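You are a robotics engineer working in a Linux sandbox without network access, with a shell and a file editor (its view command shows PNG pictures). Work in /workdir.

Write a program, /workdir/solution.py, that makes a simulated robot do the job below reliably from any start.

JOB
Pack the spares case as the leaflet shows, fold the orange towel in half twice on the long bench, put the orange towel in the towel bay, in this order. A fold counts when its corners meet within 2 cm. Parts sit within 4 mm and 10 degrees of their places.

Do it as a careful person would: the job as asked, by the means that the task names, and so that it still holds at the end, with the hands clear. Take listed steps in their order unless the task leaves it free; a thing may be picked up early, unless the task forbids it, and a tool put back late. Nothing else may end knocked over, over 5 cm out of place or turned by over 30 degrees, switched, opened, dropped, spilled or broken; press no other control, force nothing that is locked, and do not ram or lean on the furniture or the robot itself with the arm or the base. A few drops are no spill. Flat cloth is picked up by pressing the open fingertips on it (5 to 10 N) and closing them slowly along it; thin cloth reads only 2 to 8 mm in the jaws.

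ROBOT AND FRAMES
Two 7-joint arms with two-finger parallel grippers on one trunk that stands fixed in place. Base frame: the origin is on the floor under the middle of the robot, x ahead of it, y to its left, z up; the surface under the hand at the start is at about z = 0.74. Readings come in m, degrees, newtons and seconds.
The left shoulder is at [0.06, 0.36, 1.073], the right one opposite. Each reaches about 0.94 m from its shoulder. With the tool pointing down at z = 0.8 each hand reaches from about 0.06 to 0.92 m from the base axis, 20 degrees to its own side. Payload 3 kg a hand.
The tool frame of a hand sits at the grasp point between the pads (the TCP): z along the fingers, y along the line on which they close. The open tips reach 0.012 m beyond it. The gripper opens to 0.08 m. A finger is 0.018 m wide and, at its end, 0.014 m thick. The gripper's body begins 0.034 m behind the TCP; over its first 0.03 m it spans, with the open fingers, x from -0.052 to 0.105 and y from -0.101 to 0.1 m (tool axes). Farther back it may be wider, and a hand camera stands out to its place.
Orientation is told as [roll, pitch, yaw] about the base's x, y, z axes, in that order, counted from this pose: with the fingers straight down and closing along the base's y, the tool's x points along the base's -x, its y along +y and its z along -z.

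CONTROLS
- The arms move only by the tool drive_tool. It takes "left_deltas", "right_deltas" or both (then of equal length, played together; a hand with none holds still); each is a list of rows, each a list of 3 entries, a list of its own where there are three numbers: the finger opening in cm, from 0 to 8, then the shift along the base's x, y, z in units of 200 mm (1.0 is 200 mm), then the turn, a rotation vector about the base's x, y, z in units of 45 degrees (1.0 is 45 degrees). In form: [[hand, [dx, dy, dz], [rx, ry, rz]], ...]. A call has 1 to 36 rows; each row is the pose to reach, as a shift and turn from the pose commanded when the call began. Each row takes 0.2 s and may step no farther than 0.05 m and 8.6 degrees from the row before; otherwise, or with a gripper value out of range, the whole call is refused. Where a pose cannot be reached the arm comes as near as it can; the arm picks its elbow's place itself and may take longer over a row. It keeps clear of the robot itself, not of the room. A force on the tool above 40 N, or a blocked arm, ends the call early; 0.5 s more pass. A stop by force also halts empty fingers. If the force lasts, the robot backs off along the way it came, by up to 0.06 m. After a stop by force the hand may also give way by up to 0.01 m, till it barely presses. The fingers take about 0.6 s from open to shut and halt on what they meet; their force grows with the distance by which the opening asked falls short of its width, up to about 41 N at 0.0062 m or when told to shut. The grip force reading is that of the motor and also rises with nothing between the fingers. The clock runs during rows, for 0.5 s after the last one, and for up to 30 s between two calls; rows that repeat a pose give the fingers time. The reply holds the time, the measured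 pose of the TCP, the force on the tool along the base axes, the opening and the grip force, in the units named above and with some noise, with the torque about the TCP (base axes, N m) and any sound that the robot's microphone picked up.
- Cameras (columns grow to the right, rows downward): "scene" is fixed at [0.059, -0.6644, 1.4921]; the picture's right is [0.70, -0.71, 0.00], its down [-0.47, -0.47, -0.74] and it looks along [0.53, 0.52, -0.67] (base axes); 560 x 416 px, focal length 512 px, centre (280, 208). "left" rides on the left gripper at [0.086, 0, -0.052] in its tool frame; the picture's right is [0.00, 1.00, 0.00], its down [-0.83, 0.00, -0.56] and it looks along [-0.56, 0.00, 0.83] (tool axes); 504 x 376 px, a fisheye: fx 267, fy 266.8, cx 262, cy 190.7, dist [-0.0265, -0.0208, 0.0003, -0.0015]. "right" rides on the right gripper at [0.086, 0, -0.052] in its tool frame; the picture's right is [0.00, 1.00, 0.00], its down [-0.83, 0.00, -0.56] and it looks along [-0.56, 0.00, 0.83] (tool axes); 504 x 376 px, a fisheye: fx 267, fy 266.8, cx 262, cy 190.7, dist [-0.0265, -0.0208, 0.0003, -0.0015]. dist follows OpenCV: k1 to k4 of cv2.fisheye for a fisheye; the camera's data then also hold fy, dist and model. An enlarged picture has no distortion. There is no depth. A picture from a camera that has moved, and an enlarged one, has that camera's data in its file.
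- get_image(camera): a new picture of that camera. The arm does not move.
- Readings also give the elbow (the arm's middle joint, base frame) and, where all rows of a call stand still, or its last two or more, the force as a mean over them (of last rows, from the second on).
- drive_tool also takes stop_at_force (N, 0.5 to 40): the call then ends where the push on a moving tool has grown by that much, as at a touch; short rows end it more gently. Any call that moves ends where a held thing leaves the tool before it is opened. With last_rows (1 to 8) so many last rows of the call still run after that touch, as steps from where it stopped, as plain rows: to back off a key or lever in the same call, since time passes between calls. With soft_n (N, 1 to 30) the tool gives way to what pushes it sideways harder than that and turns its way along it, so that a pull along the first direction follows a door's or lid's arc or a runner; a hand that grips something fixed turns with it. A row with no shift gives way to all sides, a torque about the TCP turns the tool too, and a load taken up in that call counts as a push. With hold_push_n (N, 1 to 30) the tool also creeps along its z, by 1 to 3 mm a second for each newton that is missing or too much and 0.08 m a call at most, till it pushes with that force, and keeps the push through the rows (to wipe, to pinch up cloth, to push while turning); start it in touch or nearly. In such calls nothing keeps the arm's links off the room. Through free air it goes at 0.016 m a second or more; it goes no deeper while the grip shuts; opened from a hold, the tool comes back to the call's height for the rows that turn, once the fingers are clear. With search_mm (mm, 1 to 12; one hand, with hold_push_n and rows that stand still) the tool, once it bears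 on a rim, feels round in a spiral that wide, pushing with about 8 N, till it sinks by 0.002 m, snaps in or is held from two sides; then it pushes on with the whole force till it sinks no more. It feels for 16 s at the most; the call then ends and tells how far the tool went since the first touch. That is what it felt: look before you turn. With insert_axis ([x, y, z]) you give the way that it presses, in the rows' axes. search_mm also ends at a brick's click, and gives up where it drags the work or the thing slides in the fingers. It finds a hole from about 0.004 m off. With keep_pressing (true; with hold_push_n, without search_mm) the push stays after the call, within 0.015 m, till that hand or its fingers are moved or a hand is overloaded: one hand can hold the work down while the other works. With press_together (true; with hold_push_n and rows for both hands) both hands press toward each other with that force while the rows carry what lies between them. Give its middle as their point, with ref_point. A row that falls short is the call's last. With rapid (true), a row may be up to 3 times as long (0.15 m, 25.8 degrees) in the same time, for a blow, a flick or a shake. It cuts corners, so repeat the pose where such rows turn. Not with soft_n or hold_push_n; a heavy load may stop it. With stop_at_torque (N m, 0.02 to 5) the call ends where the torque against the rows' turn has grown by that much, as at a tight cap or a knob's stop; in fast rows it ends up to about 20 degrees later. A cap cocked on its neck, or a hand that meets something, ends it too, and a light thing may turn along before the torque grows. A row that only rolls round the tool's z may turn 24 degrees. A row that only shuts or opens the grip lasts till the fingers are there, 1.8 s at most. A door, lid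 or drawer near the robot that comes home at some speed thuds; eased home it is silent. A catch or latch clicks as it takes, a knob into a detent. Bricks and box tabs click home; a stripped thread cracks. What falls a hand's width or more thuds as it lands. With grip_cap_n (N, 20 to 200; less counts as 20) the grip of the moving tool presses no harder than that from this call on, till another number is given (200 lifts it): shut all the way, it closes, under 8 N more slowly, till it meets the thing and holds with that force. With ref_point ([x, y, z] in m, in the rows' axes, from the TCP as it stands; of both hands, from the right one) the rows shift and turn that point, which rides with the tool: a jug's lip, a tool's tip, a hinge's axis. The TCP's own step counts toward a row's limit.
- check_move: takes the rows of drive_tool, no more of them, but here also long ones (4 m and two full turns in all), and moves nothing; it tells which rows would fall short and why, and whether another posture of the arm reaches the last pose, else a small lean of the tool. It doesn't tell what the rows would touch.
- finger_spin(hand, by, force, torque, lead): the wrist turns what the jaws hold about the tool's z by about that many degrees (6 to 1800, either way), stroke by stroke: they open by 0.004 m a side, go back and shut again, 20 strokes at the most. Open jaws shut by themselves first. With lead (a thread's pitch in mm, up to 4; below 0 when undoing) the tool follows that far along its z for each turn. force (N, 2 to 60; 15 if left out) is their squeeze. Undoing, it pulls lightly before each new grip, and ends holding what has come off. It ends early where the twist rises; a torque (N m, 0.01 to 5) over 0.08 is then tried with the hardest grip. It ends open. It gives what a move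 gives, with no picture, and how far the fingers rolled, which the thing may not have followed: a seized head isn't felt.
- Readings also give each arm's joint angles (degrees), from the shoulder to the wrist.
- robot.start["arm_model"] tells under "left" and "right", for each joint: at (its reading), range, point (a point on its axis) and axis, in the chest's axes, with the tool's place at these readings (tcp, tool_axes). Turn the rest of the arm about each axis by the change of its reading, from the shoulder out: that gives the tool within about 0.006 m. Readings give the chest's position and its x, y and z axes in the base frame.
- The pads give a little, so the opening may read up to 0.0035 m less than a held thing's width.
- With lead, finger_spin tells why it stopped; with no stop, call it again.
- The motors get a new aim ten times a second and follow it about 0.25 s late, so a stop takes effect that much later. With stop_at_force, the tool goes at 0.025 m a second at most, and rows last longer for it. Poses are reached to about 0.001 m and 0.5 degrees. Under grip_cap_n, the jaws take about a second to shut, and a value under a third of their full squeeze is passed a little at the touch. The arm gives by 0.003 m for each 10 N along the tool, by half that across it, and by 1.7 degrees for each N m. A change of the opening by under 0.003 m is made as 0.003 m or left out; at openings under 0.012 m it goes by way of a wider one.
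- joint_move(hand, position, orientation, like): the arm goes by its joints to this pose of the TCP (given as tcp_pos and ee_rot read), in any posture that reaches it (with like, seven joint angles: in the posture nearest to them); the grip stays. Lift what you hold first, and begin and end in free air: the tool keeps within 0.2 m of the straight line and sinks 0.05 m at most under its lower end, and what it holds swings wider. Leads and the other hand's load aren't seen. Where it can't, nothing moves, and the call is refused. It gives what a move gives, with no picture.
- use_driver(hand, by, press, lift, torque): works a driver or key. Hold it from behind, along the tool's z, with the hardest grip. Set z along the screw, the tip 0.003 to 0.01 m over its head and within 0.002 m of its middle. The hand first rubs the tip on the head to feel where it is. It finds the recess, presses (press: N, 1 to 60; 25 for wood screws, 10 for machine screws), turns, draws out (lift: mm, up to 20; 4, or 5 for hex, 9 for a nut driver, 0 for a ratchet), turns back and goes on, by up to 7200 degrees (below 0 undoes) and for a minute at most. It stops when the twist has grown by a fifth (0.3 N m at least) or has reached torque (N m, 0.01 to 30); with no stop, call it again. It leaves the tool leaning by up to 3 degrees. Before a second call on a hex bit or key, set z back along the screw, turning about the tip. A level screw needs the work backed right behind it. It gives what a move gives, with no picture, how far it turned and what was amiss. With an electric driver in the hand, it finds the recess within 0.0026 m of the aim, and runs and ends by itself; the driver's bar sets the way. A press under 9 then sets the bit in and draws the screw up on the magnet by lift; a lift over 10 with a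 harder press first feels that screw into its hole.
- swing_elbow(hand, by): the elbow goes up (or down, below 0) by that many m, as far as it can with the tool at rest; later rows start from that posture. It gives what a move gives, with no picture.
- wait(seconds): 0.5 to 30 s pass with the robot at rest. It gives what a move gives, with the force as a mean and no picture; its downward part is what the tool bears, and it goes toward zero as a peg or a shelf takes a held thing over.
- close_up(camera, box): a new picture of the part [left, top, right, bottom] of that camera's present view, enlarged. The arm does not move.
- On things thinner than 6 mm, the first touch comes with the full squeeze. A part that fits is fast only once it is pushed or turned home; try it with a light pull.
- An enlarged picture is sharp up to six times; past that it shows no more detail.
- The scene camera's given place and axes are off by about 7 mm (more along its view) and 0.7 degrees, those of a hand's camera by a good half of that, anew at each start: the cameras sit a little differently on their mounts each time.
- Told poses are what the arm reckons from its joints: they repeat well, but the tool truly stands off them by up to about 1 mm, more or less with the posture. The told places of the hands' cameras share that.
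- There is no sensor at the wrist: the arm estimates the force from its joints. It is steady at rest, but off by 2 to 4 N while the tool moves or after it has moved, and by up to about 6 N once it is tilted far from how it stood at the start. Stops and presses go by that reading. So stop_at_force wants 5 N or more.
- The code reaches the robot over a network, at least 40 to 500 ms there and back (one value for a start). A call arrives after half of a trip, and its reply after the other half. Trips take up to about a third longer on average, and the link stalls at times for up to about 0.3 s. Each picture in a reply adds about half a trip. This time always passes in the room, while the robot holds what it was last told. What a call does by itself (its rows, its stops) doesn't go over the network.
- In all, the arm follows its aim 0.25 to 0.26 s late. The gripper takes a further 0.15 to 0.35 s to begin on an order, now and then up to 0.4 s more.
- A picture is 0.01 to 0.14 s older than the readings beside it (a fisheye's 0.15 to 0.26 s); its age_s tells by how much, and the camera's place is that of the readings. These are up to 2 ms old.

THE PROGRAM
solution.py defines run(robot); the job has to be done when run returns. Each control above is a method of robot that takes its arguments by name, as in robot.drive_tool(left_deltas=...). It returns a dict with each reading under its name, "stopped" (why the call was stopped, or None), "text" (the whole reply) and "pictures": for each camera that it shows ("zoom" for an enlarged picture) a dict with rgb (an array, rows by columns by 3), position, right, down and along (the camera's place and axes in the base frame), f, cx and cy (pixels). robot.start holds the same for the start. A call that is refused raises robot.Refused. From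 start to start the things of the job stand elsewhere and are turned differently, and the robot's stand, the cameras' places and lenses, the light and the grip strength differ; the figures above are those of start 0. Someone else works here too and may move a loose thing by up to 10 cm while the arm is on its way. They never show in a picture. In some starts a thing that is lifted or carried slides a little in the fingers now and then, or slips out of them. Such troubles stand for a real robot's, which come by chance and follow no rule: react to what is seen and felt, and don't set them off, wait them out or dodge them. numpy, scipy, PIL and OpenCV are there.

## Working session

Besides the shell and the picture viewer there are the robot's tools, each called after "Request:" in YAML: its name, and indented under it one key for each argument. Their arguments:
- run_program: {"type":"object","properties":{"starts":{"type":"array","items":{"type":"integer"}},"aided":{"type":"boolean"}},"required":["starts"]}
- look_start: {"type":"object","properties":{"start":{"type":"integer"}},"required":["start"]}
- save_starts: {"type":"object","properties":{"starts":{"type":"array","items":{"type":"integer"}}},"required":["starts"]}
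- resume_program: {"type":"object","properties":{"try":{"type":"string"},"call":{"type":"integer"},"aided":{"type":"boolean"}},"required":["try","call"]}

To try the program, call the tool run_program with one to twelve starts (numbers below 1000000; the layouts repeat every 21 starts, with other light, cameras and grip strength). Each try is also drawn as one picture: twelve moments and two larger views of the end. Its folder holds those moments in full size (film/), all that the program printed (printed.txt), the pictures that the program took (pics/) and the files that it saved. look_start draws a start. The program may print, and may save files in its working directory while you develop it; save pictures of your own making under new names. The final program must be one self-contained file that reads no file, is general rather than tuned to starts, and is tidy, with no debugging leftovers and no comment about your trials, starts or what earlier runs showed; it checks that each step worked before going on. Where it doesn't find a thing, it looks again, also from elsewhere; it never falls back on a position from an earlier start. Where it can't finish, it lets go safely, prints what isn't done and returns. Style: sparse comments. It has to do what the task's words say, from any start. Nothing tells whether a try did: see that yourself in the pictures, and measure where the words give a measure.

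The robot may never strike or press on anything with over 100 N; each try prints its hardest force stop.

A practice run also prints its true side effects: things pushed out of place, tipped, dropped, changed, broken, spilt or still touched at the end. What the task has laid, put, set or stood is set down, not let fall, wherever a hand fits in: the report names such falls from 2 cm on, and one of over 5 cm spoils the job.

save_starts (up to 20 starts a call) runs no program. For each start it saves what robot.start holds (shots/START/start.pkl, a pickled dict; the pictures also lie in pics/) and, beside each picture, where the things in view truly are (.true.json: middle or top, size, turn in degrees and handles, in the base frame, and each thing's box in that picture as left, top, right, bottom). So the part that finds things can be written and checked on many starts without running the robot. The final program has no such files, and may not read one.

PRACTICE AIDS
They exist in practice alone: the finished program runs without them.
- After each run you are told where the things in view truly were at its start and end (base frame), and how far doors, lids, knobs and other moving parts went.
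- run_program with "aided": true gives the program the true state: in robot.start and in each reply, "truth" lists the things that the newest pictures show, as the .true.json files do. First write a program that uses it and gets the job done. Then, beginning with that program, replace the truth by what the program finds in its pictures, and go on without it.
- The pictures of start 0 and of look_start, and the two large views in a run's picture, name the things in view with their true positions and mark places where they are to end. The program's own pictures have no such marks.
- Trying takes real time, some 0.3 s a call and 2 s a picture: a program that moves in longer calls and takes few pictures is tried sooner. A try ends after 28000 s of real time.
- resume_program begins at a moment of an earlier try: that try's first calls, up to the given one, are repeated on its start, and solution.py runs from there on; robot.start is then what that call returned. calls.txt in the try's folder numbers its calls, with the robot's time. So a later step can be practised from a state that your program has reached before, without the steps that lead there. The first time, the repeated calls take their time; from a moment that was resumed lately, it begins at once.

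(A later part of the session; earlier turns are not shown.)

```bash
cd /workdir && cat src/50_planning.py; cat tmp/p1.py; cat build.py devtail.py dv.py exp_s1.py
```

```text
# ---------------------------------------------------------------- planning how to move a part

def hand_skin():
    """Points on the shut gripper, and the way each of them goes as it opens."""
    points, ways = [], []
    for k, (low, high) in enumerate(hand_boxes(0)):
        spacing = 0.006 if k < 4 else 0.011 if k in (4, 6, 7, 8) else 0.02
        grid = np.array(list(itertools.product(*[np.linspace(a, b, int((b - a) / spacing) + 2) for a, b in zip(low, high)])))
        grid = grid[(grid == high).any(1) | (grid == low)[:, :2].any(1)]
        points.append(grid)
        ways.append(np.tile([0, 0.5 * np.sign(low[1] + high[1]) * (k < 4), 0], (len(grid), 1)))
    return np.float32(np.concatenate(points)), np.float32(np.concatenate(ways))


class Terrain:
    """The height of all that is on the bench but one part, with a narrow and with a wide margin round it."""
    CELL, CORNER, SIZE = 0.001, np.array([0.0, -1.0]), (1800, 1300)
    SKIN, WAYS = hand_skin()

    def __init__(self, site, without):
        height = np.full(self.SIZE, BENCH, np.float32)

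        def paint(points):
            cells = np.int32((points[:, :2] - self.CORNER) / self.CELL)
            cv2.fillConvexPoly(height, cv2.convexHull(cells), float(points[:, 2].max()))

        paint(site.board.corners(BOARD_TOP))
        paint(site.case.corners(RIM))
        paint(site.case.world(box_corners([-0.094, -0.171, FOAM], [0.094, -0.011, FOAM])))
        paint(site.case.world(box_corners([-0.093, -0.006, FLOOR], [0.093, 0.171, FLOOR])))
        pieces = [part.world(shape.rings[i:i + 2].reshape(-1, 3)) for shape, part in site.parts.items()
                  if shape is not without for i in range(len(shape.materials))]
        pieces.append(site.towel + 0.055 * UP)
        if site.leaflet:
            pieces += [site.leaflet.world(box_corners([-0.225, -0.11 + 0.134 * t, 0], [0.225, 0.11, BENCH + 0.03 + 0.265 * t]))
                       for t in np.linspace(0, 1, 10)]
        for piece in sorted(pieces, key=lambda piece: piece[:, 2].max()):
            paint(piece)
        self.heights = np.dstack([cv2.dilate(height, cv2.getStructuringElement(cv2.MORPH_ELLIPSE, (size, size)))
                                  for size in (3, 11)])

    def headroom(self, points):
        cells = np.int32((points[..., :2] - np.float32(self.CORNER)) / self.CELL)
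        under = self.heights[cells[..., 1].clip(0, self.SIZE[0] - 1), cells[..., 0].clip(0, self.SIZE[1] - 1)]
        return (points[..., 2:] - under).min(-2)

    def clearance(self, p, R, openings):
        """For stacks of poses: how far the hand could sink, with the narrow and with the wide margin."""
        points = self.SKIN + np.float32(openings).reshape(-1, 1, 1) * self.WAYS
        return self.headroom(points @ np.float32(R).transpose(0, 2, 1) + np.float32(p)[:, None])

    def cost(self, hand, p, R, openings):
        """For stacks of poses that the hand comes down to: a cost, infinite where it cannot."""
        load = np.maximum(strain(hand, p, R, 0.202), strain(hand, p * [1, 1, 0] + SAFE * UP, R, 0.202))
        cost = np.where((load < 0.85) & (R[:, 2, 2] < -0.3), np.maximum(load - 0.45, 0) ** 2 * 3, np.inf)
        for chunk in np.array_split(np.nonzero(cost < np.inf)[0], len(p) // 500 + 1):
            narrow, wide = self.clearance(p[chunk], R[chunk], openings[chunk]).T
            cost[chunk] += np.where(narrow > 0.0015, 0.3 * ramp(wide, 0.003, 0) + 0.25 * ramp(narrow, 0.006, 0.0015), np.inf)
        return cost


class Holds:
    """Ways to hold a shape: poses of the tool in its frame, the widths there and all over, and a cost for each."""

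    def __init__(self, p, R, width, girth, cost):
        self.p, self.R, self.width, self.girth, self.cost = p, R, width, girth, cost

    def __getitem__(self, which):
        return Holds(self.p[which], self.R[which], self.width[which], self.girth[which], self.cost[which])

    def above_bench(self, shape, axes):
        """Which holds keep the hand off the bench while the shape rests on it in some axes."""
        corners = np.concatenate([box_corners(*box) for box in hand_boxes(0.03)])
        lowest = self.p @ axes[2] + (axes[2] @ self.R @ corners.T).min(1)
        return lowest > 0.0015 - shape.depth(axes)

    def poses(self, centres, axes):
        """The tool's poses for each hold (rows) with the part in each of some poses."""
        return centres + np.einsum("mij,nj->nmi", axes, self.p), axes @ self.R[:, None]

    def costs(self, hand, terrain, centres, axes, play):
        p, R = self.poses(centres, axes)
        openings = np.repeat(self.girth + 2 * play, len(axes))
        return terrain.cost(hand, p.reshape(-1, 3), R.reshape(-1, 3, 3), openings).reshape(p.shape[:2])


def find_holds(shape, pitches, asides):
    """The holds at some angles to the shape's axis, with the TCP on the axis or some way back from it."""
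    yaw, pitch, level, aside = np.array(list(itertools.product(
        [0] if shape.round else [0, 90], pitches, np.arange(0.008, shape.height + 0.009, 0.002) - shape.height / 2, asides))).T
    R = np.array([tool(*angles) for angles in zip(yaw, pitch)])
    p = level[:, None] * UP - aside[:, None] * unit(R[..., 2] * [1, 1, 0])
    widths = 2 * (shape.widths[0] + shape.widths[1] * (yaw[:, None] > 0))
    x, _, z = np.moveaxis((shape.levels[:, None] * UP - p[:, None]) @ R, -1, 0)
    depth = np.min([0.009 - np.abs(x), TIP - z, z + 0.008], axis=0)
    width = (widths * (depth > -0.001)).max(1)
    touch = ramp(depth, 0.0005, 0.005) * (widths > width[:, None] - 0.0012)
    grip = np.minimum(touch.sum(1) * shape.height / len(shape.levels), 0.009)
    lever = np.abs(touch @ shape.levels) / (touch.sum(1) + 1e-6) * np.abs(np.sin(np.radians(pitch)))
    clear = hand_gaps(p, R, 0.08, shape.skin)[:, 4:].min(1) > 0.005
    grip = grip * clear * (width > 0.008) * (width > 0.5 * widths.max(1))
    slant = np.abs(pitch) * (np.abs(pitches).min() == 0)
    holds = Holds(p, R, width, widths.max(1), 0.6 * (1 - grip / grip.max()) + 4 * lever + 8 * aside + 0.005 * slant)
    return holds[grip > 0.25 * grip.max()]


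def turns(shape):
    """The turns about its axis that leave a shape as it is."""
    return np.array([spin(yaw) for yaw in range(0, 360, 15 if shape.round else 180)])


def levelled(part):
    """The part with its y axis level, if it is round."""
    if not part.shape.round:
        return part.axes
    y = unit(np.cross(UP, part.axis)) if 3 < part.tilt() < 177 else unit(np.cross(part.axis, [1, 0, 0]))
    return np.c_[np.cross(y, part.axis), y, part.axis]


class Goals:
    """Poses in which a part may be let go, with a cost for each, and the play the fingers get on either side of it."""

    def __init__(self, centres, axes, cost, play):
        self.centres, self.axes = np.repeat(centres, len(axes), axis=0), np.tile(axes, (len(centres), 1, 1))
        self.cost, self.play = np.repeat(cost, len(axes)), play

    def costs(self, hand, terrain, holds):
        return self.cost + holds.costs(hand, terrain, self.centres, self.axes, self.play)


def pocket_goals(site, shape):
    """In the pocket, or a little short of its floor where the fingers have no room."""
    seat, short = site.seat(shape), np.array([0, 0.003, 0.006])
    return Goals(seat.centre + short[:, None] * UP, seat.axes @ turns(shape), 40 * short, 0.003)


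def bench_goals(site, shape, postures):
    """On free spots of the bench that the right hand reaches well."""
    spots = site.spots(0.02)
    others = np.concatenate([site.towel] + [part.skin() for other, part in site.parts.items() if other is not shape])
    room = np.minimum(site.room(spots), norm(spots[:, None, :2] - others[::3, :2]).min(1))
    load = strain("right", spots + 0.04 * UP, np.tile(tool(45), (len(spots), 1, 1)))
    cost = 8 * np.maximum(0.075 - room, 0) + np.maximum(load - 0.4, 0) + 0.2 * norm(spots - at(site.board.centre, BENCH))
    chosen = []
    for i in np.argsort(cost):
        if room[i] > 0.035 and len(chosen) < 8 and all(norm(spots[i] - spots[k]) > 0.06 for k in chosen):
            chosen.append(i)
    axes = np.array([spin(yaw) @ R for yaw in range(0, 360, 20) for R in postures])
    return Goals(spots[chosen] + shape.depth(axes[0]) * UP, axes, cost[chosen], 0.007)


class Move:
    """A hand, its hold on a part, its pose at the pick, and where the part is to go."""

    def __init__(self, cost, hand, hold, pose, goals, goal):
        self.cost, self.hand, self.hold, self.pose, self.goals, self.goal = cost, hand, hold, pose, goals, goal


def best_move(hand, terrain, part, holds, goals, shunned):
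    """The cheapest way for a hand to take a part to one of some goals, or None."""
    axes = levelled(part) @ turns(part.shape)
    p, R = holds.poses(part.centre, axes)
    picks = holds.cost[:, None] + holds.costs(hand, terrain, part.centre, axes, PLAY) + 0.4 * np.abs(R[..., 2, 1])
    for other in shunned:
        picks += 0.5 * (norm(p - other[0]) < 0.008) * (norm(R - other[1]).max(-1) < 0.4)
    best = None
    for i in np.argsort(picks.min(1))[:60]:
        if not picks[i].min() + goals.cost.min() < (best.cost if best else np.inf):
            break
        q, S = (stack[0] for stack in holds[[i]].poses(goals.centres, goals.axes))
        total = (picks[i][:, None] + goals.costs(hand, terrain, holds[[i]])
                 + 0.0005 * angle(R[i, :, None, :, 0], S[:, :, 0]))
        j, k = np.unravel_index(total.argmin(), total.shape)
        if total[j, k] < (best.cost if best else np.inf):
            best = Move(total[j, k], hand, holds[[i]], (p[i, j], R[i, j]), goals, (q[k], S[k]))
    return best


def plan_move(site, part, shunned=()):
    """Into the pocket if one move does it; else upright on the bench; else lying there, ready to be set upright."""
    shape, terrain, tilt = part.shape, Terrain(site, part.shape), part.tilt()
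    standing, lying = [np.eye(3)], [lean(side) @ spin(0 if shape.round else 90) for side in (90, -90)]

    def holds_for(postures, pitches, asides):
        holds = find_holds(shape, pitches, asides)
        return holds[np.any([holds.above_bench(shape, axes) for axes in postures], axis=0)]

    def options():
        righting = holds_for(standing, (55, 62, 70, -35, -40), np.arange(0, 0.0115, 0.0016))
        if tilt < 50:
            yield 0, ["right"], holds_for(standing, (0, 12, -12, 24, -24, 35), [0]), pocket_goals(site, shape)
            yield 1, SIDE, holds_for(standing, (0, 15, -15, 30, -30, 45), [0]), bench_goals(site, shape, standing)
            return
        if tilt < 125:
            yield 0, SIDE, righting, bench_goals(site, shape, standing)
        goals = bench_goals(site, shape, lying)
        ready = righting[np.any([righting.above_bench(shape, axes) for axes in lying], axis=0)]
        ready = ready[np.argsort(ready.cost)[:16]]
        goals.cost += np.min([ready.costs(hand, terrain, goals.centres, goals.axes, PLAY) for hand in SIDE], axis=(0, 1))
        pitches = (90, -90, 75, -75, 105, -105) if tilt < 125 else (145, 140, -125, -120)
        yield 1.5, SIDE, holds_for(lying, pitches, np.arange(0, 0.009, 0.002)), goals

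    best, least = None, np.inf
    for penalty, hands, holds, goals in options():
        for move in filter(None, [best_move(hand, terrain, part, holds, goals, shunned) for hand in hands]):
            if move.cost + penalty < least:
                best, least = move, move.cost + penalty
        if least < 1.25:
            break
    return best
import sys; sys.path.insert(0,'/workdir')
from dv import *
from sol import *
import time
F=pickle.load(open('tmp/found.pkl','rb')); S=pickle.load(open('tmp/sites.pkl','rb')); tot=0; N=0
for s in ([int(a) for a in sys.argv[1:]] or LAYOUTS):
    site=S[s][1]; site.parts={sh:Part(sh,*F[s][sh.name]) for sh in SHAPES}; line=[]; t=time.time()
    for sh in SHAPES:
        w=sh.name.split()[-1][:4] if sh.key!='orange' else 'seal'; w+=':'
        for k in range(4):
            part=site.parts[sh]
            if sh.key=='blue' and part.tilt()>90: part=Part(sh,part.centre,part.axes@lean(180))
            m=plan_move(site,part); N+=1
            if not m: w+='NONE(%.0f)<<<'%part.tilt(); site.parts[sh]=site.seat(sh); break
            new=part.carried(m.pose,m.goal); site.parts[sh]=new; done=site.case.distance(new.centre)<0
            phi=angle(m.hold.R[0][:,2],-UP)*np.sign(m.hold.R[0][2,0])
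            w+='%s%+.0f/%.2f'%(m.hand[0].upper(),phi,m.cost%1 if 0 else m.cost)+('d%d'%round((new.bottom()-FLOOR)*1000) if done and new.bottom()>FLOOR+.001 else '')+('' if done else '>')
            if len(sys.argv)>1: print(sh.name,m.hand,np.round(m.hold.p[0]*1000+[0,0,sh.height*500]),np.round(m.pose[0],3),round(yaw_and_tilt(m.pose[1])[0]),np.round(m.goal[0],3),round(yaw_and_tilt(m.goal[1])[0]), round(wrap(yaw_and_tilt(m.goal[1])[0]-site.case.yaw)))
            if done: site.parts[sh]=site.seat(sh); break
        line.append(w)
    print(s,' '.join(line),'%.1fs'%(time.time()-t))
print(N)
import sys,glob
def build(tail=None,out='/workdir/solution.py'):
    s='\n\n'.join(open(f).read().strip('\n')+'\n' for f in sorted(glob.glob('/workdir/src/*.py')))
    open('/workdir/sol.py','w').write(s)
    if tail: s+='\n\n'+open('/workdir/devtail.py').read()+'\n\n'+open(tail).read()
    open(out,'w').write(s)
if __name__=='__main__':
    if len(sys.argv)>1 and sys.argv[1]=='lib': build(None,'/dev/null')
    else: build(sys.argv[1] if len(sys.argv)>1 else None)
import pickle, time, sys
class Spy:
    """dev: logs calls, keeps truth, pickles views"""
    def __init__(s,r):
        s.r=r; s.start=r.start; s.Refused=r.Refused; s.T={}; s.n=0; s.upd(r.start)
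        if not all(h in (r.start.get('pictures') or {}) for h in SIDE):
            got=[s.upd(r.get_image(camera=h)) for h in SIDE]; s.n=3; s.start={**r.wait(seconds=.5),'pictures':{**got[0]['pictures'],**got[1]['pictures']}}
    def upd(s,r):
        for t in r.get('truth') or []: s.T[t['name']]=t
        return r
    def __getattr__(s,name):
        def f(**kw):
            r=s.upd(getattr(s.r,name)(**kw)); s.n+=1
            if name=='drive_tool':
                o={k:v for k,v in kw.items() if 'deltas' not in k}
                print(s.n,r['time_s'],[(h[0],len(kw[h+'_deltas']),r[h+'_tcp_pos'],r[h+'_ee_rot'],r[h+'_wrist_force'],r[h+'_opening'],r[h+'_grip_force'],r[h+'_joint angles']) for h in SIDE if h+'_deltas' in kw],o,r['stopped'] or '',[l for l in r['text'].split('\n') if 'sound' in l or 'short' in l or 'heard' in l] or '',file=CALLS,flush=True)
            return r
        return f
CALLS=open('drive.txt','w'); LOG=open('log.txt','w'); VIEWS=open('views.pkl','wb'); SPY=[None]; T0=time.time()
def log(*a):
    with np.printoptions(precision=4 if "PREC" not in globals() else PREC,suppress=True,linewidth=200): print('[%d]'%SPY[0].n,*a,file=LOG,flush=True)
def spy(robot):
    SPY[0]=Spy(robot); return SPY[0]
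_look=Rig.look
def _look2(self,hand,centre=None,radius=None,*a,**k):
    v=_look(self,hand,centre,radius,*a,**k); d=dict(v.data); d['rgb']=cv2.imencode('.jpg',v.rgb,[1,97,cv2.IMWRITE_JPEG_SAMPLING_FACTOR,cv2.IMWRITE_JPEG_SAMPLING_FACTOR_444])[1]
    v.n=SPY[0].n
    pickle.dump(dict(n=v.n,data=d,hand=hand,tool=v.tool,opening=v.opening,mount=self.mount[hand].copy(),centre=centre,radius=radius,truth=dict(SPY[0].T),by=sys._getframe(1).f_code.co_name),VIEWS); VIEWS.flush()
    return v
Rig.look=_look2
import pickle, glob, cv2, numpy as np
from mont import mont
import sol
def views(run):
    run=glob.glob('/workdir/runs/'+run+'*')[0] if not run.startswith('/') else run
    out=[]; f=open(run+'/views.pkl','rb')
    while True:
        try: r=pickle.load(f)
        except EOFError: break
        d=r['data']; d['rgb']=cv2.imdecode(d['rgb'],1); v=sol.View(d,r['mount'])
        v.hand,v.tool,v.opening,v.n,v.truth,v.by,v.aim,v.radius=r['hand'],r['tool'],r['opening'],r['n'],r['truth'],r['by'],r['centre'],r['radius']
        out.append(v)
    return out
def bgr(v): return np.ascontiguousarray(v.rgb[:,:,::-1])
def shape_of(name): return [s for s in sol.SHAPES if name.endswith(s.name)][0]
def overlay(part,v,size=200,half=None,draw=True):
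    d=sol.norm(v.eye-part.centre); half=half or max(part.shape.height/2,part.shape.radius)*1.25+.004; h=v.focal[0]*half/d
    u=v.project(part.centre); k=size/2/h
    im=cv2.warpAffine(bgr(v),np.array([[k,0,size/2-k*u[0]],[0,k,size/2-k*u[1]]]),(size,size),flags=cv2.INTER_CUBIC)
    if draw:
      P,_=part.shape.outline(part.local(v.eye))
      for q in (v.project(part.world(P))-u)*k+size/2: cv2.circle(im,(int(q[0]*16),int(q[1]*16)),10,(0,255,0) if part.shape.key!='green' else (0,0,255),-1,cv2.LINE_AA,4)
    return im
def calibrated(s,run='010'):
    V=views(f'/workdir/runs/{run}_start{s}')
    for h,ks in (('left',(2,4,6)),('right',(3,5,7))):
        m,_=sol.fit_mount([V[k] for k in ks])
        for v in V:
            if v.hand==h: v.remount(m); sol.hide_hand(v); v.mount=m
    return V
def topview(v,P=None,half=.24,size=300,marks=True):
    P=v.aim if P is None else P; g=np.linspace(half,-half,size); X,Y=np.meshgrid(P[0]+g,P[1]+g,indexing='ij')
    im=np.ascontiguousarray(v.sample(bgr(v),v.project(np.dstack([X,Y,0*X+.746]))))
    if marks and 'orange towel' in v.truth:
        for k,c in enumerate(v.truth['orange towel']['own_corners']):
            q=v.eye+(c-v.eye)*(v.eye[2]-.746)/(v.eye[2]-c[2]); cv2.circle(im,(int((P[1]+half-q[1])/2/half*size),int((P[0]+half-q[0])/2/half*size)),3,(0,255,0) if c[2]<.746 else (255,0,0),1)
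    return im
def clothpic(c,v,size=400,half=.24):
    im=topview(v,c.centre,half,size); P=c.centre
    px=lambda q: (int((P[1]+half-q[1])/2/half*size),int((P[0]+half-q[0])/2/half*size))
    g=np.linspace(half,-half,size); X,Y=np.meshgrid(P[0]+g,P[1]+g,indexing='ij'); W=np.dstack([X,Y])
    H=cv2.applyColorMap(np.uint8((c.read(c.height,W)/.03).clip(0,1)*255),cv2.COLORMAP_JET)*c.read(c.mask,W)[...,None]
    for k in c.corners:
        for w,l in zip(k.ways,k.lengths): cv2.line(H,px(k.point),px(k.point+w*l),(255,255,255) if k.score>.3 else (110,110,110),1)
        cv2.putText(H,'%.2f'%k.score,px(k.point-.02*k.inward+[0,.02,0]),0,.4,(255,255,255),1)
    cv2.putText(H,'%.4f %s'%(c.area,c.whole),(3,12),0,.4,(255,255,255),1)
    return np.hstack([im,H])
def cloths(run,by='look'):
    V=[v for v in views(run) if v.by==by]
    for v in V: sol.hide_hand(v)
    return [(sol.Cloth(V[i:i+3],V[i].aim,.0042*{.24:1,.27:1,.2:2}.get(V[i].radius,4)),V[i+2]) for i in range(0,len(V)-2,3)]
def tsite(T):
    S=lambda n,half,k='centre': sol.Slab(T[n][k],T[n]['yaw'],half) if n in T else None
    return sol.Site(S('long bench',sol.BENCH_HALF,'top'),S('spares board',sol.BOARD_HALF),S('yellow spares case',sol.CASE_HALF),S('spares leaflet',sol.LEAFLET_HALF),{})

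def surveyed(run):
    V=views(run); M={}
    for h in sol.SIDE:
        M[h],sup=sol.fit_mount([v for v in V[:6] if v.hand==h])
        for v in V:
            if v.hand==h: v.remount(M[h]); sol.hide_hand(v); v.sup=sup
    return V,M

def dataset(s):
    run,site,M=pickle.load(open('/workdir/tmp/sites.pkl','rb'))[s]; V=views(run)
    for v in V: v.remount(M[v.hand]); sol.hide_hand(v)
    return V,site,V[-1].truth
def tpart(T,sh): return [t for n,t in T.items() if n.endswith(sh.name)][0]
LAYOUTS=[s for s in range(21) if s!=2]
def run(robot):
    robot=spy(robot); rig=Rig(robot); calibrate(rig); log('mount',rig.mount)
    V=overview(rig); T=robot.T
    try: site=find_site(V)
    except Trouble as e:
        log('FAIL',e); return
    for n,sl,k in (('long bench',site.bench,'top'),('spares board',site.board,'centre'),('yellow spares case',site.case,'centre'),('spares leaflet',site.leaflet,'centre')):
        if n in T: log(n,sl and (sl.centre-T[n][k])[:2],sl and round(wrap(sl.yaw-T[n]['yaw']),1))
    m=at(site.board.centre,BENCH+.02)+.04*site.bench.axes[:,0]
    vs=circle(rig,'left',m,.4,[m+k*.11*site.board.axes[:,1] for k in (-1,1)],.2)
    site.board,sup=snap_slab(site.board,vs,rectangle(BOARD_HALF,BOARD_TOP),[.008,.004,.002,.0015],mount=rig.mount['left']); log('board',sup)
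    m=at(site.case.world(FOAM_MIDDLE),FOAM)
    vs=circle(rig,'right',m,.3,[m],.13)
    site.case,sup=fit_case(site.case,vs,SHAPES,.03,rig.mount['right']); log('case',sup,site.case.centre-T['yellow spares case']['centre'],wrap(site.case.yaw-T['yellow spares case']['yaw']))
    log(time.time()-T0)
```

```bash
cd /workdir && cat src/60_cloth.py src/70_towel.py
```

```text
# ---------------------------------------------------------------- seeing the towel

class Corner:
    """A tip of the towel's outline: the directions and lengths of its two edges, and how like a real corner it is."""

    def __init__(self, point, ways, lengths, score):
        self.point, self.ways, self.lengths, self.score = point, ways, lengths, score
        self.inward = unit(ways[0] + ways[1])


class Cloth:
    """The towel from above: its outline, and its height over the bench from the parallax of its weave."""
    CELL, HALF, PITCH = 0.00125, 0.27, 0.002

    def __init__(self, views, middle, level):
        self.views = views
        steps = np.arange(-self.HALF, self.HALF, self.CELL)
        self.origin = middle[:2] - self.HALF
        self.xy = np.dstack(np.meshgrid(middle[0] + steps, middle[1] + steps))
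        votes, sights, bench, weaves = 0, 0, True, []
        for view in views:
            pixels = view.project(self.plane(level))
            seen = view.sees(pixels)
            tone = view.tone() - wood_tone(view.sample(view.tone(), pixels)[seen])
            orange = (tone[..., 0] > 0.15) & (tone[..., 1] < 0.05) & (tone[..., 1] > -0.75)
            wood = norm(tone[..., :2]) < 0.1
            plain = ndimage.binary_erosion(orange, iterations=3) | ndimage.binary_erosion(wood, iterations=5)
            grey = np.log(np.float32(view.rgb).mean(-1) + 5)
            weaves.append(np.tanh((blur(grey, 0.7) - blur(grey, 2.2)) / 0.015) * (plain & ~view.hidden))
            votes += seen * view.sample(np.float32(orange), pixels)
            sights += seen
            bench &= seen & (view.sample(np.float32(wood), pixels) > 0.5)
        mask = cv2.morphologyEx(np.uint8(votes > 0.6 * sights), cv2.MORPH_OPEN, np.ones((3, 3)))
        contours, _ = cv2.findContours(mask, cv2.RETR_EXTERNAL, cv2.CHAIN_APPROX_NONE)
        contour = max(contours, key=cv2.contourArea, default=None)
        self.area = 0 if contour is None else cv2.contourArea(contour) * self.CELL ** 2
        if self.area < 0.004:
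            raise Trouble("the towel is not in sight")
        self.mask = cv2.drawContours(np.zeros_like(mask), [contour], 0, 1, -1) > 0
        self.whole = not (ndimage.binary_dilation(self.mask, iterations=3) & ~ndimage.binary_erosion(sights > 0)).any()
        self.centre = at(self.xy[self.mask].mean(0), BENCH)
        self.outline = self.trace(self.origin + contour[:, 0] * self.CELL)
        self.height = self.relief(views, weaves, ndimage.binary_erosion(bench, iterations=16))
        self.corners = self.find_corners()

    def plane(self, height):
        return np.dstack([self.xy, np.full(self.xy.shape[:2], BENCH + height)])

    def trace(self, points):
        """Evenly spaced points, anticlockwise."""
        if cv2.contourArea(np.float32(points), True) < 0:
            points = points[::-1]
        points = ndimage.gaussian_filter1d(points, 1.2, axis=0, mode="wrap")
        run = np.r_[0, np.cumsum(norm(np.diff(points, axis=0)))]
        even = np.arange(0, run[-1], self.PITCH)
        return np.c_[np.interp(even, run, points[:, 0]), np.interp(even, run, points[:, 1]), np.full(len(even), BENCH)]

    def relief(self, views, weaves, wood):
        levels = np.arange(-0.008, 0.052, 0.0015)
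        match = []
        for level in levels:
            layers = [view.sample(weave, view.project(self.plane(level))) for view, weave in zip(views, weaves)]
            power = sum(layer ** 2 for layer in layers)
            agreement = blur(sum(layers) ** 2 - power, 3.2) / (blur(power, 3.2) + 0.05)
            match.append(agreement + 0.7 * blur(agreement, 8))
        match = np.array(match)
        fine = np.arange(levels[0], 0.008, 0.0002)
        on_wood = ndimage.map_coordinates(match[:, wood].sum(1), [(fine - levels[0]) / 0.0015])
        return ndimage.median_filter(levels[match.argmax(0)], 5) - fine[on_wood.argmax()]

    def read(self, grid, points):
        cells = np.rint((np.asarray(points)[..., :2] - self.origin) / self.CELL).astype(int).clip(0, len(grid) - 1)
        return grid[cells[..., 1], cells[..., 0]]

    def find_corners(self):
        line = self.outline
        ahead, behind = (unit(np.roll(line, -k, axis=0) - line) for k in (11, -11))
        tip = np.where(np.cross(ahead, behind)[:, 2] > 0, angle(ahead, behind), 180)
        corners = []
        for i in np.nonzero((tip < 128) & (tip == ndimage.minimum_filter1d(tip, 17, mode="wrap")))[0]:
            sides = [line[(i + sign * np.arange(140)) % len(line)] for sign in (1, -1)]
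            ways = [unit(side[13:20].mean(0) - side[3:8].mean(0)) for side in sides]
            point = line[i] - 0.001 * unit(ways[0] + ways[1])
            lengths, rough = [], 0
            for side, way, sign in zip(sides, ways, (1, -1)):
                along = unit(side[8:] - side[:-8])
                bent = angle(along[2:], unit(side[10:] - point)) > 28
                lengths.append(norm(side[(bent.argmax() if bent.any() else 130) + 6] - point))
                rough += np.abs((side[2:20] - point) @ np.cross(UP, way)).mean()
            patch = [point + a * ways[0] + b * ways[1] for a in (0.01, 0.02, 0.03) for b in (0.01, 0.02, 0.03)]
            thick = max(np.median(self.read(self.height, patch)) - 0.007, 0)
            score = np.exp(-((angle(*ways) - 90) / 20) ** 2 - (rough / 0.006) ** 2) / (1 + (thick / 0.005) ** 2)
            corners.append(Corner(point, ways, lengths, score))
        return corners

    def quad(self):
        """Corners of the four straight sides that fit the outline, and how far the outline strays from them."""
        line = self.outline[:, :2]
        box = cv2.boxPoints(cv2.minAreaRect(np.float32(line))).astype(float)
        sides = []
        for a, b in zip(box, np.roll(box, -1, axis=0)):
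            along = unit(b - a)
            run, off = (line - a) @ along / norm(b - a), np.abs((line - a) @ [-along[1], along[0]])
            near = line[(run > 0.1) & (run < 0.9) & (off < 0.03)]
            if len(near) < 10:
                return np.c_[box, np.full(4, BENCH)], 1.0
            vx, vy, x, y = cv2.fitLine(np.float32(near), cv2.DIST_L1, 0, 1e-4, 1e-3).ravel()
            sides.append([-vy, vx, vx * y - vy * x])
        sides = np.array(sides, float)
        corners = np.array([np.linalg.lstsq(sides[[i - 1, i], :2], sides[[i - 1, i], 2])[0] for i in range(4)])
        stray = max(norm(line - corners[:, None]).min(1).max(), np.abs(line @ sides[:, :2].T - sides[:, 2]).min(1).max())
        return np.c_[corners, np.full(4, BENCH)], stray

    def top_edge(self, origin, inward, along):
        """How far inward from a point the edge of the top layer lies: the first line met on the way out."""
        depths, slants = np.arange(0.07, -0.014, -0.0005), np.linspace(-0.35, 0.35, 15)
        run = np.linspace(0.008, 0.034, 30)
        points = origin + (depths[:, None] + slants[:, None, None] * run)[..., None] * inward + run[:, None] * along
        strength = 0
        for view in self.views:
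            tone = view.sample(view.tone(), view.project(points)).mean(2)
            strength += (ndimage.gaussian_filter1d(tone, 1.2, axis=1, order=1) ** 2).sum(-1)
        best = np.sqrt(strength.max(0) / len(self.views))
        peaks = (best == ndimage.maximum_filter1d(best, 13)) & (best > 0.026)
        return depths[peaks.argmax()]
# ---------------------------------------------------------------- handling the towel

class Towel:
    """Spreads the towel, folds it by lifting it along each fold line, and stows it."""
    EDGE, INSET, LAYER = 0.275, 0.02, 0.006

    def __init__(self, rig, site, place):
        self.rig, self.site, self.place = rig, site, place
        self.obstacles = site.obstacles()
        self.missed = []
        self.open_side = self.open_end = None

    def look(self, layers=1):
        rig, reach = self.rig, {1: 0.24, 2: 0.2, 4: 0.15}[layers]
        for _ in range(3):
            middle, plans = at(self.place, BENCH), []
            for hand in SIDE:
                yaw = heading(middle - SHOULDER[hand])
                eyes = middle + np.array([[-0.13, -0.07, 0], [-0.13, 0.07, 0], [-0.03, 0, 0]]) @ spin(yaw).T
                eyes[:, 2] += 0.13 + 1.1 * reach
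                plans.append((max(viewpoint(hand, eye, middle, yaw)[1] for eye in eyes) + 0.05 * SIDE[hand], hand, eyes))
            _, hand, eyes = min(plans, key=lambda plan: plan[0])
            rig.park(OTHER[hand])
            views = []
            for eye in eyes:
                rig.face(hand, eye, middle)
                views.append(rig.look(hand, middle, reach))
            cloth = Cloth(views, middle, 0.7 * layers * self.LAYER)
            self.place = cloth.centre
            if cloth.whole:
                break
            reach = 0.27
        return cloth

    def cost(self, hand, p, R, opening):
        """For stacks of poses: the strain, or more than 1 where the hand would touch something."""
        gap = hand_gaps(p, R, opening, self.obstacles).min(1)
        return np.maximum(strain(hand, p, R), 1 + (0.006 - gap) / 0.02)

    def pinch_pose(self, hand, spot, yaws, width, pitches=(0, -8, 8, 16)):
        """The easiest way to set a hand on a spot, with its cost."""
        options = list(itertools.product(yaws, pitches))
        R = np.array([tool(*option) for option in options])
        p = at(spot, BENCH + self.LAYER) - TIP * R[..., 2]
        cost = self.cost(hand, p, R, width)
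        best = np.argmin(np.maximum(cost, 0.5) + [0.006 * abs(pitch - pitches[0]) for _, pitch in options])
        return (p[best], R[best]), cost[best]

    def pinch_poses(self, holds, width):
        """Poses for two hands at (spot, direction to the other hand), whether the hands swap them, and a cost."""
        plans = []
        pitches = (0, -8, 8, 16) if norm(holds[0][0] - holds[1][0]) > 0.15 else (-8, -15)
        for swap in (1, -1):
            found = {hand: self.pinch_pose(hand, spot, [heading(way)], width, pitches)
                     for hand, (spot, way) in zip(SIDE, holds[::swap])}
            poses = {hand: pose for hand, (pose, _) in found.items()}
            crossed = heading(poses["left"][0] - poses["right"][0]) < 0
            cost = max([cost for _, cost in found.values()] + [0.85 - arms_apart(*poses.values()) / 0.1, crossed * 0.8])
            plans.append((cost, swap, poses))
        cost, swap, poses = min(plans, key=lambda plan: plan[0])
        return (poses, swap, cost) if cost < 0.9 else None

    def pinch(self, poses, width, thickness, press=7, least=0.002, toward=np.zeros(3), roll=0):
        """Press the fingertips on the cloth, close them along it and lift; whether every hand holds enough of it.

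        With a direction, the hands follow as they close, so that the fingers on that side stay where they are.
        """
        rig = self.rig
        rig.park(*[hand for hand in SIDE if hand not in poses])
        if rig.move_both({hand: [rig.over(hand), (at(p, SAFE), eased(hand, at(p, SAFE), R)), (p + (thickness + 0.015) * UP, R)]
                          for hand, (p, R) in poses.items()}, grip=width):
            self.missed += [p for p, _ in poses.values()] * 3
            rig.park(*poses)
            return False
        for hand, (p, R) in poses.items():
            for _ in range(3):
                rig.move(hand, (p - 0.015 * UP, R), stop_at_force=6, pace=0.3)
                if rig.pose(hand)[0][2] < p[2] + thickness:
                    break
        openings = np.r_[[width] * 3, np.arange(width, 0.016, -0.006), [0] * 4]
        shifts = np.minimum(width - np.r_[width, openings[:-1]], width - 0.01) / 2
        dips = turn(np.radians(roll) * np.minimum(shifts / 0.015, 1)[:, None] ** 1.5 * np.cross(UP, toward))
        rig.drive({hand: [(rig.pose(hand)[0] + shift * toward, dip @ R, g) for g, shift, dip in zip(openings, shifts, dips)]
                   for hand, (_, R) in poses.items()}, hold_push_n=press)
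        rig.move_both({hand: [(rig.pose(hand)[0] + 0.025 * UP, R)] for hand, (_, R) in poses.items()}, grip=0, rest=2)
        empty = [hand for hand in poses if rig.opening(hand) < least]
        if empty:
            self.missed += [poses[hand][0] for hand in empty]
            rig.move_both({hand: [(p + thickness * UP, R)] for hand, (p, R) in poses.items()})
            self.release(poses, width)
        return not empty

    def release(self, hands, width):
        rig = self.rig
        rig.set_grip(hands, list(np.linspace(0.012, width, 4)) + [width] * 2)
        rig.move_both({hand: [rig.over(hand)] for hand in hands})

    def hold_poses(self, middle, line, span, roll=0):
        """Both hands on a line with their cameras outward, rolled about that line."""
        poses = {}
        for hand, side in SIDE.items():
            p = middle + side * span / 2 * bearing(line)
            R = turn(np.radians(roll) * bearing(line)) @ tool(line + 90 + 90 * side, -10 * (span < 0.15))
            poses[hand] = p, eased(hand, p, R)
        return poses

    def lay_options(self, lines, sense, span, width, length, run, hands=SIDE):
        """Ways to lay a cloth of this size, the roomiest first: a score, where the hands end and the heading of their line."""
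        spots, options = self.site.spots(), []
        shape = np.array([[x, y, 0] for x in np.linspace(-length - run, 0.025, 7) for y in np.linspace(-0.5, 0.5, 7) * width])
        slack = np.clip(-shape[:, 0] - length, 0, None) * 0.6
        for line in lines:
            way, load = line - 90 * sense, 0
            room = (self.site.room(spots[:, None] + shape @ spin(way).T) + slack).min(1)
            for hand, (back, rise, leans) in itertools.product(hands, ((0, 0.02, [0]), (length + run, length, [-12, 0, 20]))):
                p = spots + rise * UP + SIDE[hand] * span / 2 * bearing(line) - back * bearing(way)
                R = tool(line + 90 + 90 * SIDE[hand])
                load = np.maximum(load, np.min([strain(hand, p, leaning(hand, p, R, by)) for by in leans], axis=0))
            score = (np.minimum(room, 0.045) - 0.06 * np.maximum(load - 0.4, 0) - 0.3 * np.maximum(load - 0.8, 0)
                     - 0.01 * norm(spots[:, :2] - [0.55, 0]))
            for i in np.argsort(-score)[:40]:
                poses = self.hold_poses(spots[i] + 0.022 * UP, line, span)
                cost = max(self.cost(hand, poses[hand][0][None], poses[hand][1][None], 0.04)[0] for hand in hands)
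                options.append((score[i] - (cost > 1), spots[i], line))
        return sorted(options, key=lambda option: -option[0])

    def lay(self, end, line, sense, span, drop, low, run, roll=0):
        """Lift the cloth between both hands and draw it out on the bench, sideways to their line."""
        rig = self.rig
        left, right = (rig.pose(hand)[0] for hand in SIDE)
        middle, line0, span0 = (left + right) / 2, heading(left - right), norm(left - right)
        way, top = bearing(line - 90 * sense), BENCH + drop + 0.045

        def through(stops, **options):
            poses = [self.hold_poses(*stop) for stop in stops]
            return rig.move_both({hand: [pose[hand] for pose in poses] for hand in SIDE}, **options)

        start, sweep = at(end - (drop + run) * way, top), wrap(line - 90) - wrap(line0 - 90)
        lifted = at(middle, min(top, BENCH + 0.205))
        stops = [(lifted, line0, span0)] + [(at(lifted + t * (start - lifted), top), line0 + t * sweep, span0)
                                            for t in np.linspace(0.2, 1, 5)]
        stopped = through(stops, rest=2)
        if not stopped and span > span0 + 0.004:
            through([(start, line, max(span - 0.015, span0)), (start, line, span)], stop_at_force=9, pace=0.4)
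        span = norm(rig.pose("left")[0] - rig.pose("right")[0])
        stops = [(at(end - back * way, BENCH + height), line, span, share * roll * sense) for back, height, share in (
            (drop + run, drop + 0.02, 1), (drop + run - 0.05, 0.72 * drop + 0.025, 1),
            (0.68 * drop + run - 0.05, 0.58 * drop + 0.025, 1), (-0.012, low + 0.02, 0.6), (0, low, 0))]
        if through(stops, rest=2):
            stopped = True
            through(stops[-2:])
        held = all(rig.opening(hand) > 0.002 for hand in SIDE)
        self.release(SIDE, 0.045)
        self.place = end - drop / 2 * way
        return held and not stopped

    # Spreading

    def edge_holds(self, cloth):
        """Pairs of spots on one edge of the towel, most promising first, with the length of cloth between them."""
        def hold(corner, k):
            return corner.point + self.INSET * corner.ways[k] + 0.03 * corner.ways[1 - k], corner.ways[k]

        plans = []
        for a, b in itertools.permutations([corner for corner in cloth.corners if corner.score > 0.12], 2):
            chord = b.point - a.point
            if 0.13 < norm(chord) < self.EDGE + 0.025:
                skew = max(angle(a.ways[0], chord), angle(b.ways[1], -chord))
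                promise = np.sqrt(a.score * b.score) * (0.6 + norm(chord) / self.EDGE) / (1 + (skew / 50) ** 2)
                plans.append((promise, [hold(a, 0), hold(b, 1)], self.EDGE - 2 * self.INSET))
        for corner, k in itertools.product(cloth.corners, (0, 1)):
            length = min(corner.lengths[k], self.EDGE)
            if length > 0.135:
                end = corner.point + (length - 0.02) * corner.ways[k]
                end = cloth.outline[norm(cloth.outline - end).argmin()]
                along = unit(end - corner.point)
                spot = end + 0.03 * np.cross(UP, along) * (1 - 2 * k)
                holds = [hold(corner, k), (spot, -along)][::1 - 2 * k]
                plans.append((corner.score * length / self.EDGE, holds, 0))
        return sorted(plans, key=lambda plan: -plan[0] * 0.5 ** sum(self.misses(spot) for spot, _ in plan[1]))

    def misses(self, spot):
        return sum(norm((spot - other)[:2]) < 0.015 for other in self.missed)

    def spread_by_edge(self, cloth):
        for promise, holds, span in self.edge_holds(cloth):
            plan = promise > 0.12 and self.pinch_poses(holds, 0.04)
            if plan:
                poses, swap, _ = plan
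                if self.pinch(poses, 0.04, max(cloth.read(cloth.height, [spot for spot, _ in holds]).max(), 0) + 0.002):
                    span = max(span, norm(holds[0][0] - holds[1][0]))
                    across = self.site.bench.yaw + 180
                    _, end, line = self.lay_options(across + np.array([0, -12, 12]), -swap, span, self.EDGE, 0.245, 0.05)[0]
                    self.lay(end, line, -swap, span, 0.245, 0.022, 0.05)
                return True
        return False

    def spread_by_tip(self, cloth):
        """Hang the towel from one point and draw it out, which bares the corner farthest from there."""
        rig, options = self.rig, []
        tips = [(corner.score, corner.point, corner.inward) for corner in cloth.corners]
        tips += [(0, point, unit(cloth.centre - point)) for point in cloth.outline[::25]]
        for (score, point, inward), hand in itertools.product(tips, SIDE):
            spot = point + 0.04 * inward
            pose, cost = self.pinch_pose(hand, spot, heading(inward) + np.array([90, -90]), 0.045)
            worth = score + 3 * norm(point - cloth.centre) - max(cost, 0.5) - 5 * (cost > 0.9) - 0.4 * self.misses(spot)
            options.append((worth, hand, pose, inward))
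        worth, hand, pose, inward = max(options, key=lambda option: option[0])
        if worth < -3:
            raise Trouble("the towel lies out of reach")
        if self.pinch({hand: pose}, 0.045, max(cloth.read(cloth.height, pose[0]), 0) + 0.012):
            _, end, line = self.lay_options(self.site.bench.yaw + np.array([180, 165, 195]), -1, 0, 0.2, 0.35, 0, [hand])[0]
            way, yaw = bearing(line + 90), min(line, line - 180, key=lambda yaw: abs(wrap(yaw + 45 * SIDE[hand])))
            stops = [at(end - back * way, BENCH + height) for back, height in
                     ((0.2, 0.39), (0.35, 0.38), (0.29, 0.28), (0.14, 0.12), (-0.02, 0.045), (0, 0.024))]
            rig.move(hand, rig.over(hand), *[(p, eased(hand, p, tool(yaw))) for p in stops], rest=2)
            self.release([hand], 0.045)
            self.place = end - 0.17 * way

    def spread(self):
        """Returns the towel's picture once it lies flat."""
        for _ in range(16):
            cloth = self.look()
            corners, stray = cloth.quad()
            sides = norm(corners - np.roll(corners, 1, axis=0))
            if stray < 0.014 and sides.min() > 0.93 * self.EDGE and np.percentile(cloth.height[cloth.mask], 80) < 0.011:
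                return cloth
            if not self.spread_by_edge(cloth):
                self.spread_by_tip(cloth)
        raise Trouble("the towel does not come to lie flat")

    # Folding

    def end_poses(self, middle, way, span):
        """Both hands across the strip, their wrists leaning outward and a little back from its way."""
        across = np.cross(UP, way) * np.sign(way[0])
        return {hand: (middle + side * span / 2 * across,
                       turn(np.radians(-8) * np.cross(UP, way)) @ tool(heading(-side * across), -12))
                for hand, side in SIDE.items()}

    def end_cost(self, near, far, span):
        """The cost of turning one end of a strip over onto the other."""
        way, cost = unit(far - near), 0
        for middle in (near + 0.018 * UP, (near + far) / 2 + 0.11 * UP, far + 0.02 * way + 0.045 * UP):
            poses = self.end_poses(middle, way, span)
            cost = max(cost, 0.85 - arms_apart(*poses.values()) / 0.1,
                       *[self.cost(hand, p[None], R[None], 0.06)[0] for hand, (p, R) in poses.items()])
        return cost

    def fold_once(self, cloth):
        """Pinch the fold line at both ends, lift, and lay the doubled cloth down as a strip that points at the robot."""
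        corners, _ = cloth.quad()
        middles = [cloth.outline[norm(cloth.outline - end).argmin()] for end in (corners + np.roll(corners, -1, axis=0)) / 2]
        span, lays = self.EDGE - 2 * self.INSET, []
        for line, sense in itertools.product((15, 25, 35, 145, 155, 165), (1, -1)):
            for score, end, _ in self.lay_options([line], sense, span, self.EDGE, 0.135, 0.05)[:40:4]:
                ends = [end - 0.035 * bearing(line - 90 * sense) + k * self.EDGE / 2 * bearing(line) for k in (1, -1)]
                lays.append((score - 0.08 * max(min(self.end_cost(*ends[::k], 0.09) for k in (1, -1)), 0.4), end, line, sense))
        _, end, line, sense = max(lays, key=lambda lay: lay[0])
        self.open_side = -bearing(line - 90 * sense)
        for pair in sorted([middles[::2], middles[1::2]], key=lambda pair: abs(pair[0][0] - pair[1][0])):
            a, b = sorted(pair, key=lambda point: -point[1])
            along = unit(b - a)
            plan = self.pinch_poses([(a + self.INSET * along, along), (b - self.INSET * along, -along)], 0.04)
            if plan and plan[1] == 1:
                return self.pinch(plan[0], 0.04, self.LAYER) and self.lay(end, line, sense, 0, 0.135, 0.035, 0.05, 45)
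        return False

    def let_flop(self, poses, way, width):
        """Open the jaws while moving on, so that the nipped edge falls forward."""
        rig = self.rig
        openings = np.r_[np.linspace(0.014, width, 5), width, width]
        shifts = np.r_[0, 0.55 * (openings[:-1] - 0.008)]
        stopped = rig.drive({hand: [(p + shift * way, R, g) for shift, g in zip(shifts, openings)]
                             for hand, (p, R) in poses.items()})
        rig.move_both({hand: [(rig.pose(hand)[0] + 0.06 * UP, R)] for hand, (_, R) in poses.items()})
        return not stopped

    def fold_again(self, cloth):
        """Take the strip by the corners of one end and lay them on those of the other."""
        rig = self.rig
        corners, _ = cloth.quad()
        middles = (corners + np.roll(corners, -1, axis=0)) / 2
        sides, ends = sorted([middles[::2], middles[1::2]], key=lambda pair: norm(pair[0] - pair[1]))
        span = max(norm(sides[0] - sides[1]) - 0.048, 0.09)
        near, far = min((ends, ends[::-1]), key=lambda pair: self.end_cost(*pair, span))
        way = self.open_end = unit(far - near)
        poses = self.end_poses(near + 0.012 * way + 0.018 * UP, way, span)
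        if self.end_cost(near, far, span) > 1 or not self.pinch(poses, 0.05, 2 * self.LAYER, 12, 0.003, way, -11):
            return False
        start, end = (rig.pose("left")[0] + rig.pose("right")[0]) / 2, far - 0.051 * way + 0.042 * UP
        t = np.linspace(0, 1, 7)[1:, None]
        arc = start + (0.3 - 0.3 * np.cos(np.pi * t) + 0.4 * t) * (end - start) + 0.062 * np.sin(np.pi * t) * UP
        arc = [self.end_poses(middle, way, span) for middle in arc]
        stopped = rig.move_both({hand: [stop[hand] for stop in arc] for hand in SIDE}, rest=1)
        self.place = far - 0.07 * way
        return self.let_flop(arc[-1], way, 0.06) and not stopped

    def top_corner(self, cloth):
        """The corner where the four tips lie, the two ways in from it, and how far along each the top tip lies."""
        corners, _ = cloth.quad()
        k = np.argmax(corners @ (self.open_side + self.open_end))
        back, across = sorted(unit(corners[[k - 1, k - 3]] - corners[k]), key=lambda way: way @ self.open_end)
        top = corners[k] + 4 * self.LAYER * UP
        short = cloth.top_edge(top + 0.006 * across, back, across)
        return corners[k], back, across, short, cloth.top_edge(top + short * back, across, back)

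    def tug(self, corner, back, across, short, aside):
        """The outer layer has the longer way round the fold: nip its edge alone and draw it forward."""
        spot = corner + (short + 0.013) * back + (max(aside, 0) + 0.022) * across + 0.018 * UP
        options = [(hand, turn(np.radians(-2) * np.cross(UP, back)) @ tool(heading(sign * across)))
                   for hand in SIDE for sign in (1, -1)]
        hand, R = min(options, key=lambda option: self.cost(option[0], spot[None], option[1][None], 0.04)[0])
        if self.pinch({hand: (spot, R)}, 0.04, 4 * self.LAYER, 6, 0.002, back):
            end = at(corner + 0.014 * back + (0.026 + 0.3 * max(aside, 0)) * across, BENCH + 0.044)
            self.rig.move(hand, (end, R), pace=0.2, rest=1)
            self.let_flop({hand: (end, R)}, -back, 0.046)

    def is_strip(self, cloth):
        corners, stray = cloth.quad()
        sides = np.sort(norm(corners - np.roll(corners, 1, axis=0)))
        if stray > 0.014 or sides[2] < 0.92 * self.EDGE or sides[0] < 0.12 or sides[1] > 0.152:
            return False
        a, b = corners[np.argsort(corners @ self.open_side)[2:]] + 2 * self.LAYER * UP
        inward = unit(cloth.centre - at((a + b) / 2, BENCH))
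        return all(cloth.top_edge(p + 0.01 * unit(q - p), inward, unit(q - p)) < 0.014 for p, q in ((a, b), (b, a)))

    def gap(self, cloth):
        """How far apart the four tips of the twice folded towel lie, as far as that shows from above."""
        corners, stray = cloth.quad()
        sides = norm(corners - np.roll(corners, 1, axis=0))
        if stray > 0.015 or sides.min() < 0.115 or sides.max() > 0.168:
            return np.inf
        return np.hypot(*self.top_corner(cloth)[3:])

    def fold_twice(self):
        """Returns the picture of the folded towel, or None if the folds did not come off."""
        if not self.fold_once(self.spread()):
            return None
        for _ in range(3):
            cloth = self.look(2)
            if not self.is_strip(cloth):
                return None
            if self.fold_again(cloth):
                break
        for tugs in range(4):
            cloth = self.look(4)
            gap = self.gap(cloth)
            if gap < 0.014 + 0.0015 * tugs:
                return cloth
            if gap > 0.048 or tugs == 3:
                return None
            self.tug(*self.top_corner(cloth))

    # Stowing

    def stow(self, corners):
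        """Carry the folded towel by a pinch in its middle."""
        rig, case, plans = self.rig, self.site.case, []
        middle, bay = corners.mean(0), case.world(BAY)
        for hand, k in itertools.product(SIDE, range(4)):
            (p, R), cost = self.pinch_pose(hand, middle, [heading(corners[k] - corners[k - 1])], 0.08)
            for yaw in case.yaw + np.arange(0, 360, 90):
                goal = at(bay, FLOOR + 4 * self.LAYER + TIP)
                held = eased(hand, goal, tool(yaw, angle(R[:, 2], -UP) * np.sign(R[2, 0])))
                load = max(cost, self.cost(hand, goal[None], held[None], 0.08)[0], 0.4) + angle(held[:, 2], R[:, 2]) / 100
                plans.append((load + rows_needed(hand, (p, R), (goal, held)) / 300, hand, (p, R), goal, held))
        load, hand, pose, goal, held = min(plans, key=lambda plan: plan[0])
        if not self.pinch({hand: pose}, 0.08, 4 * self.LAYER, 10, 0.012):
            return False
        rig.go({hand: [rig.over(hand), (at(goal, SAFE), held), (goal + 0.03 * UP, held)]}, pace=0.6)
        rig.move(hand, (goal - 0.006 * UP, held), stop_at_force=6, pace=0.3)
        self.release([hand], 0.08)
        self.place = bay
        return True
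```

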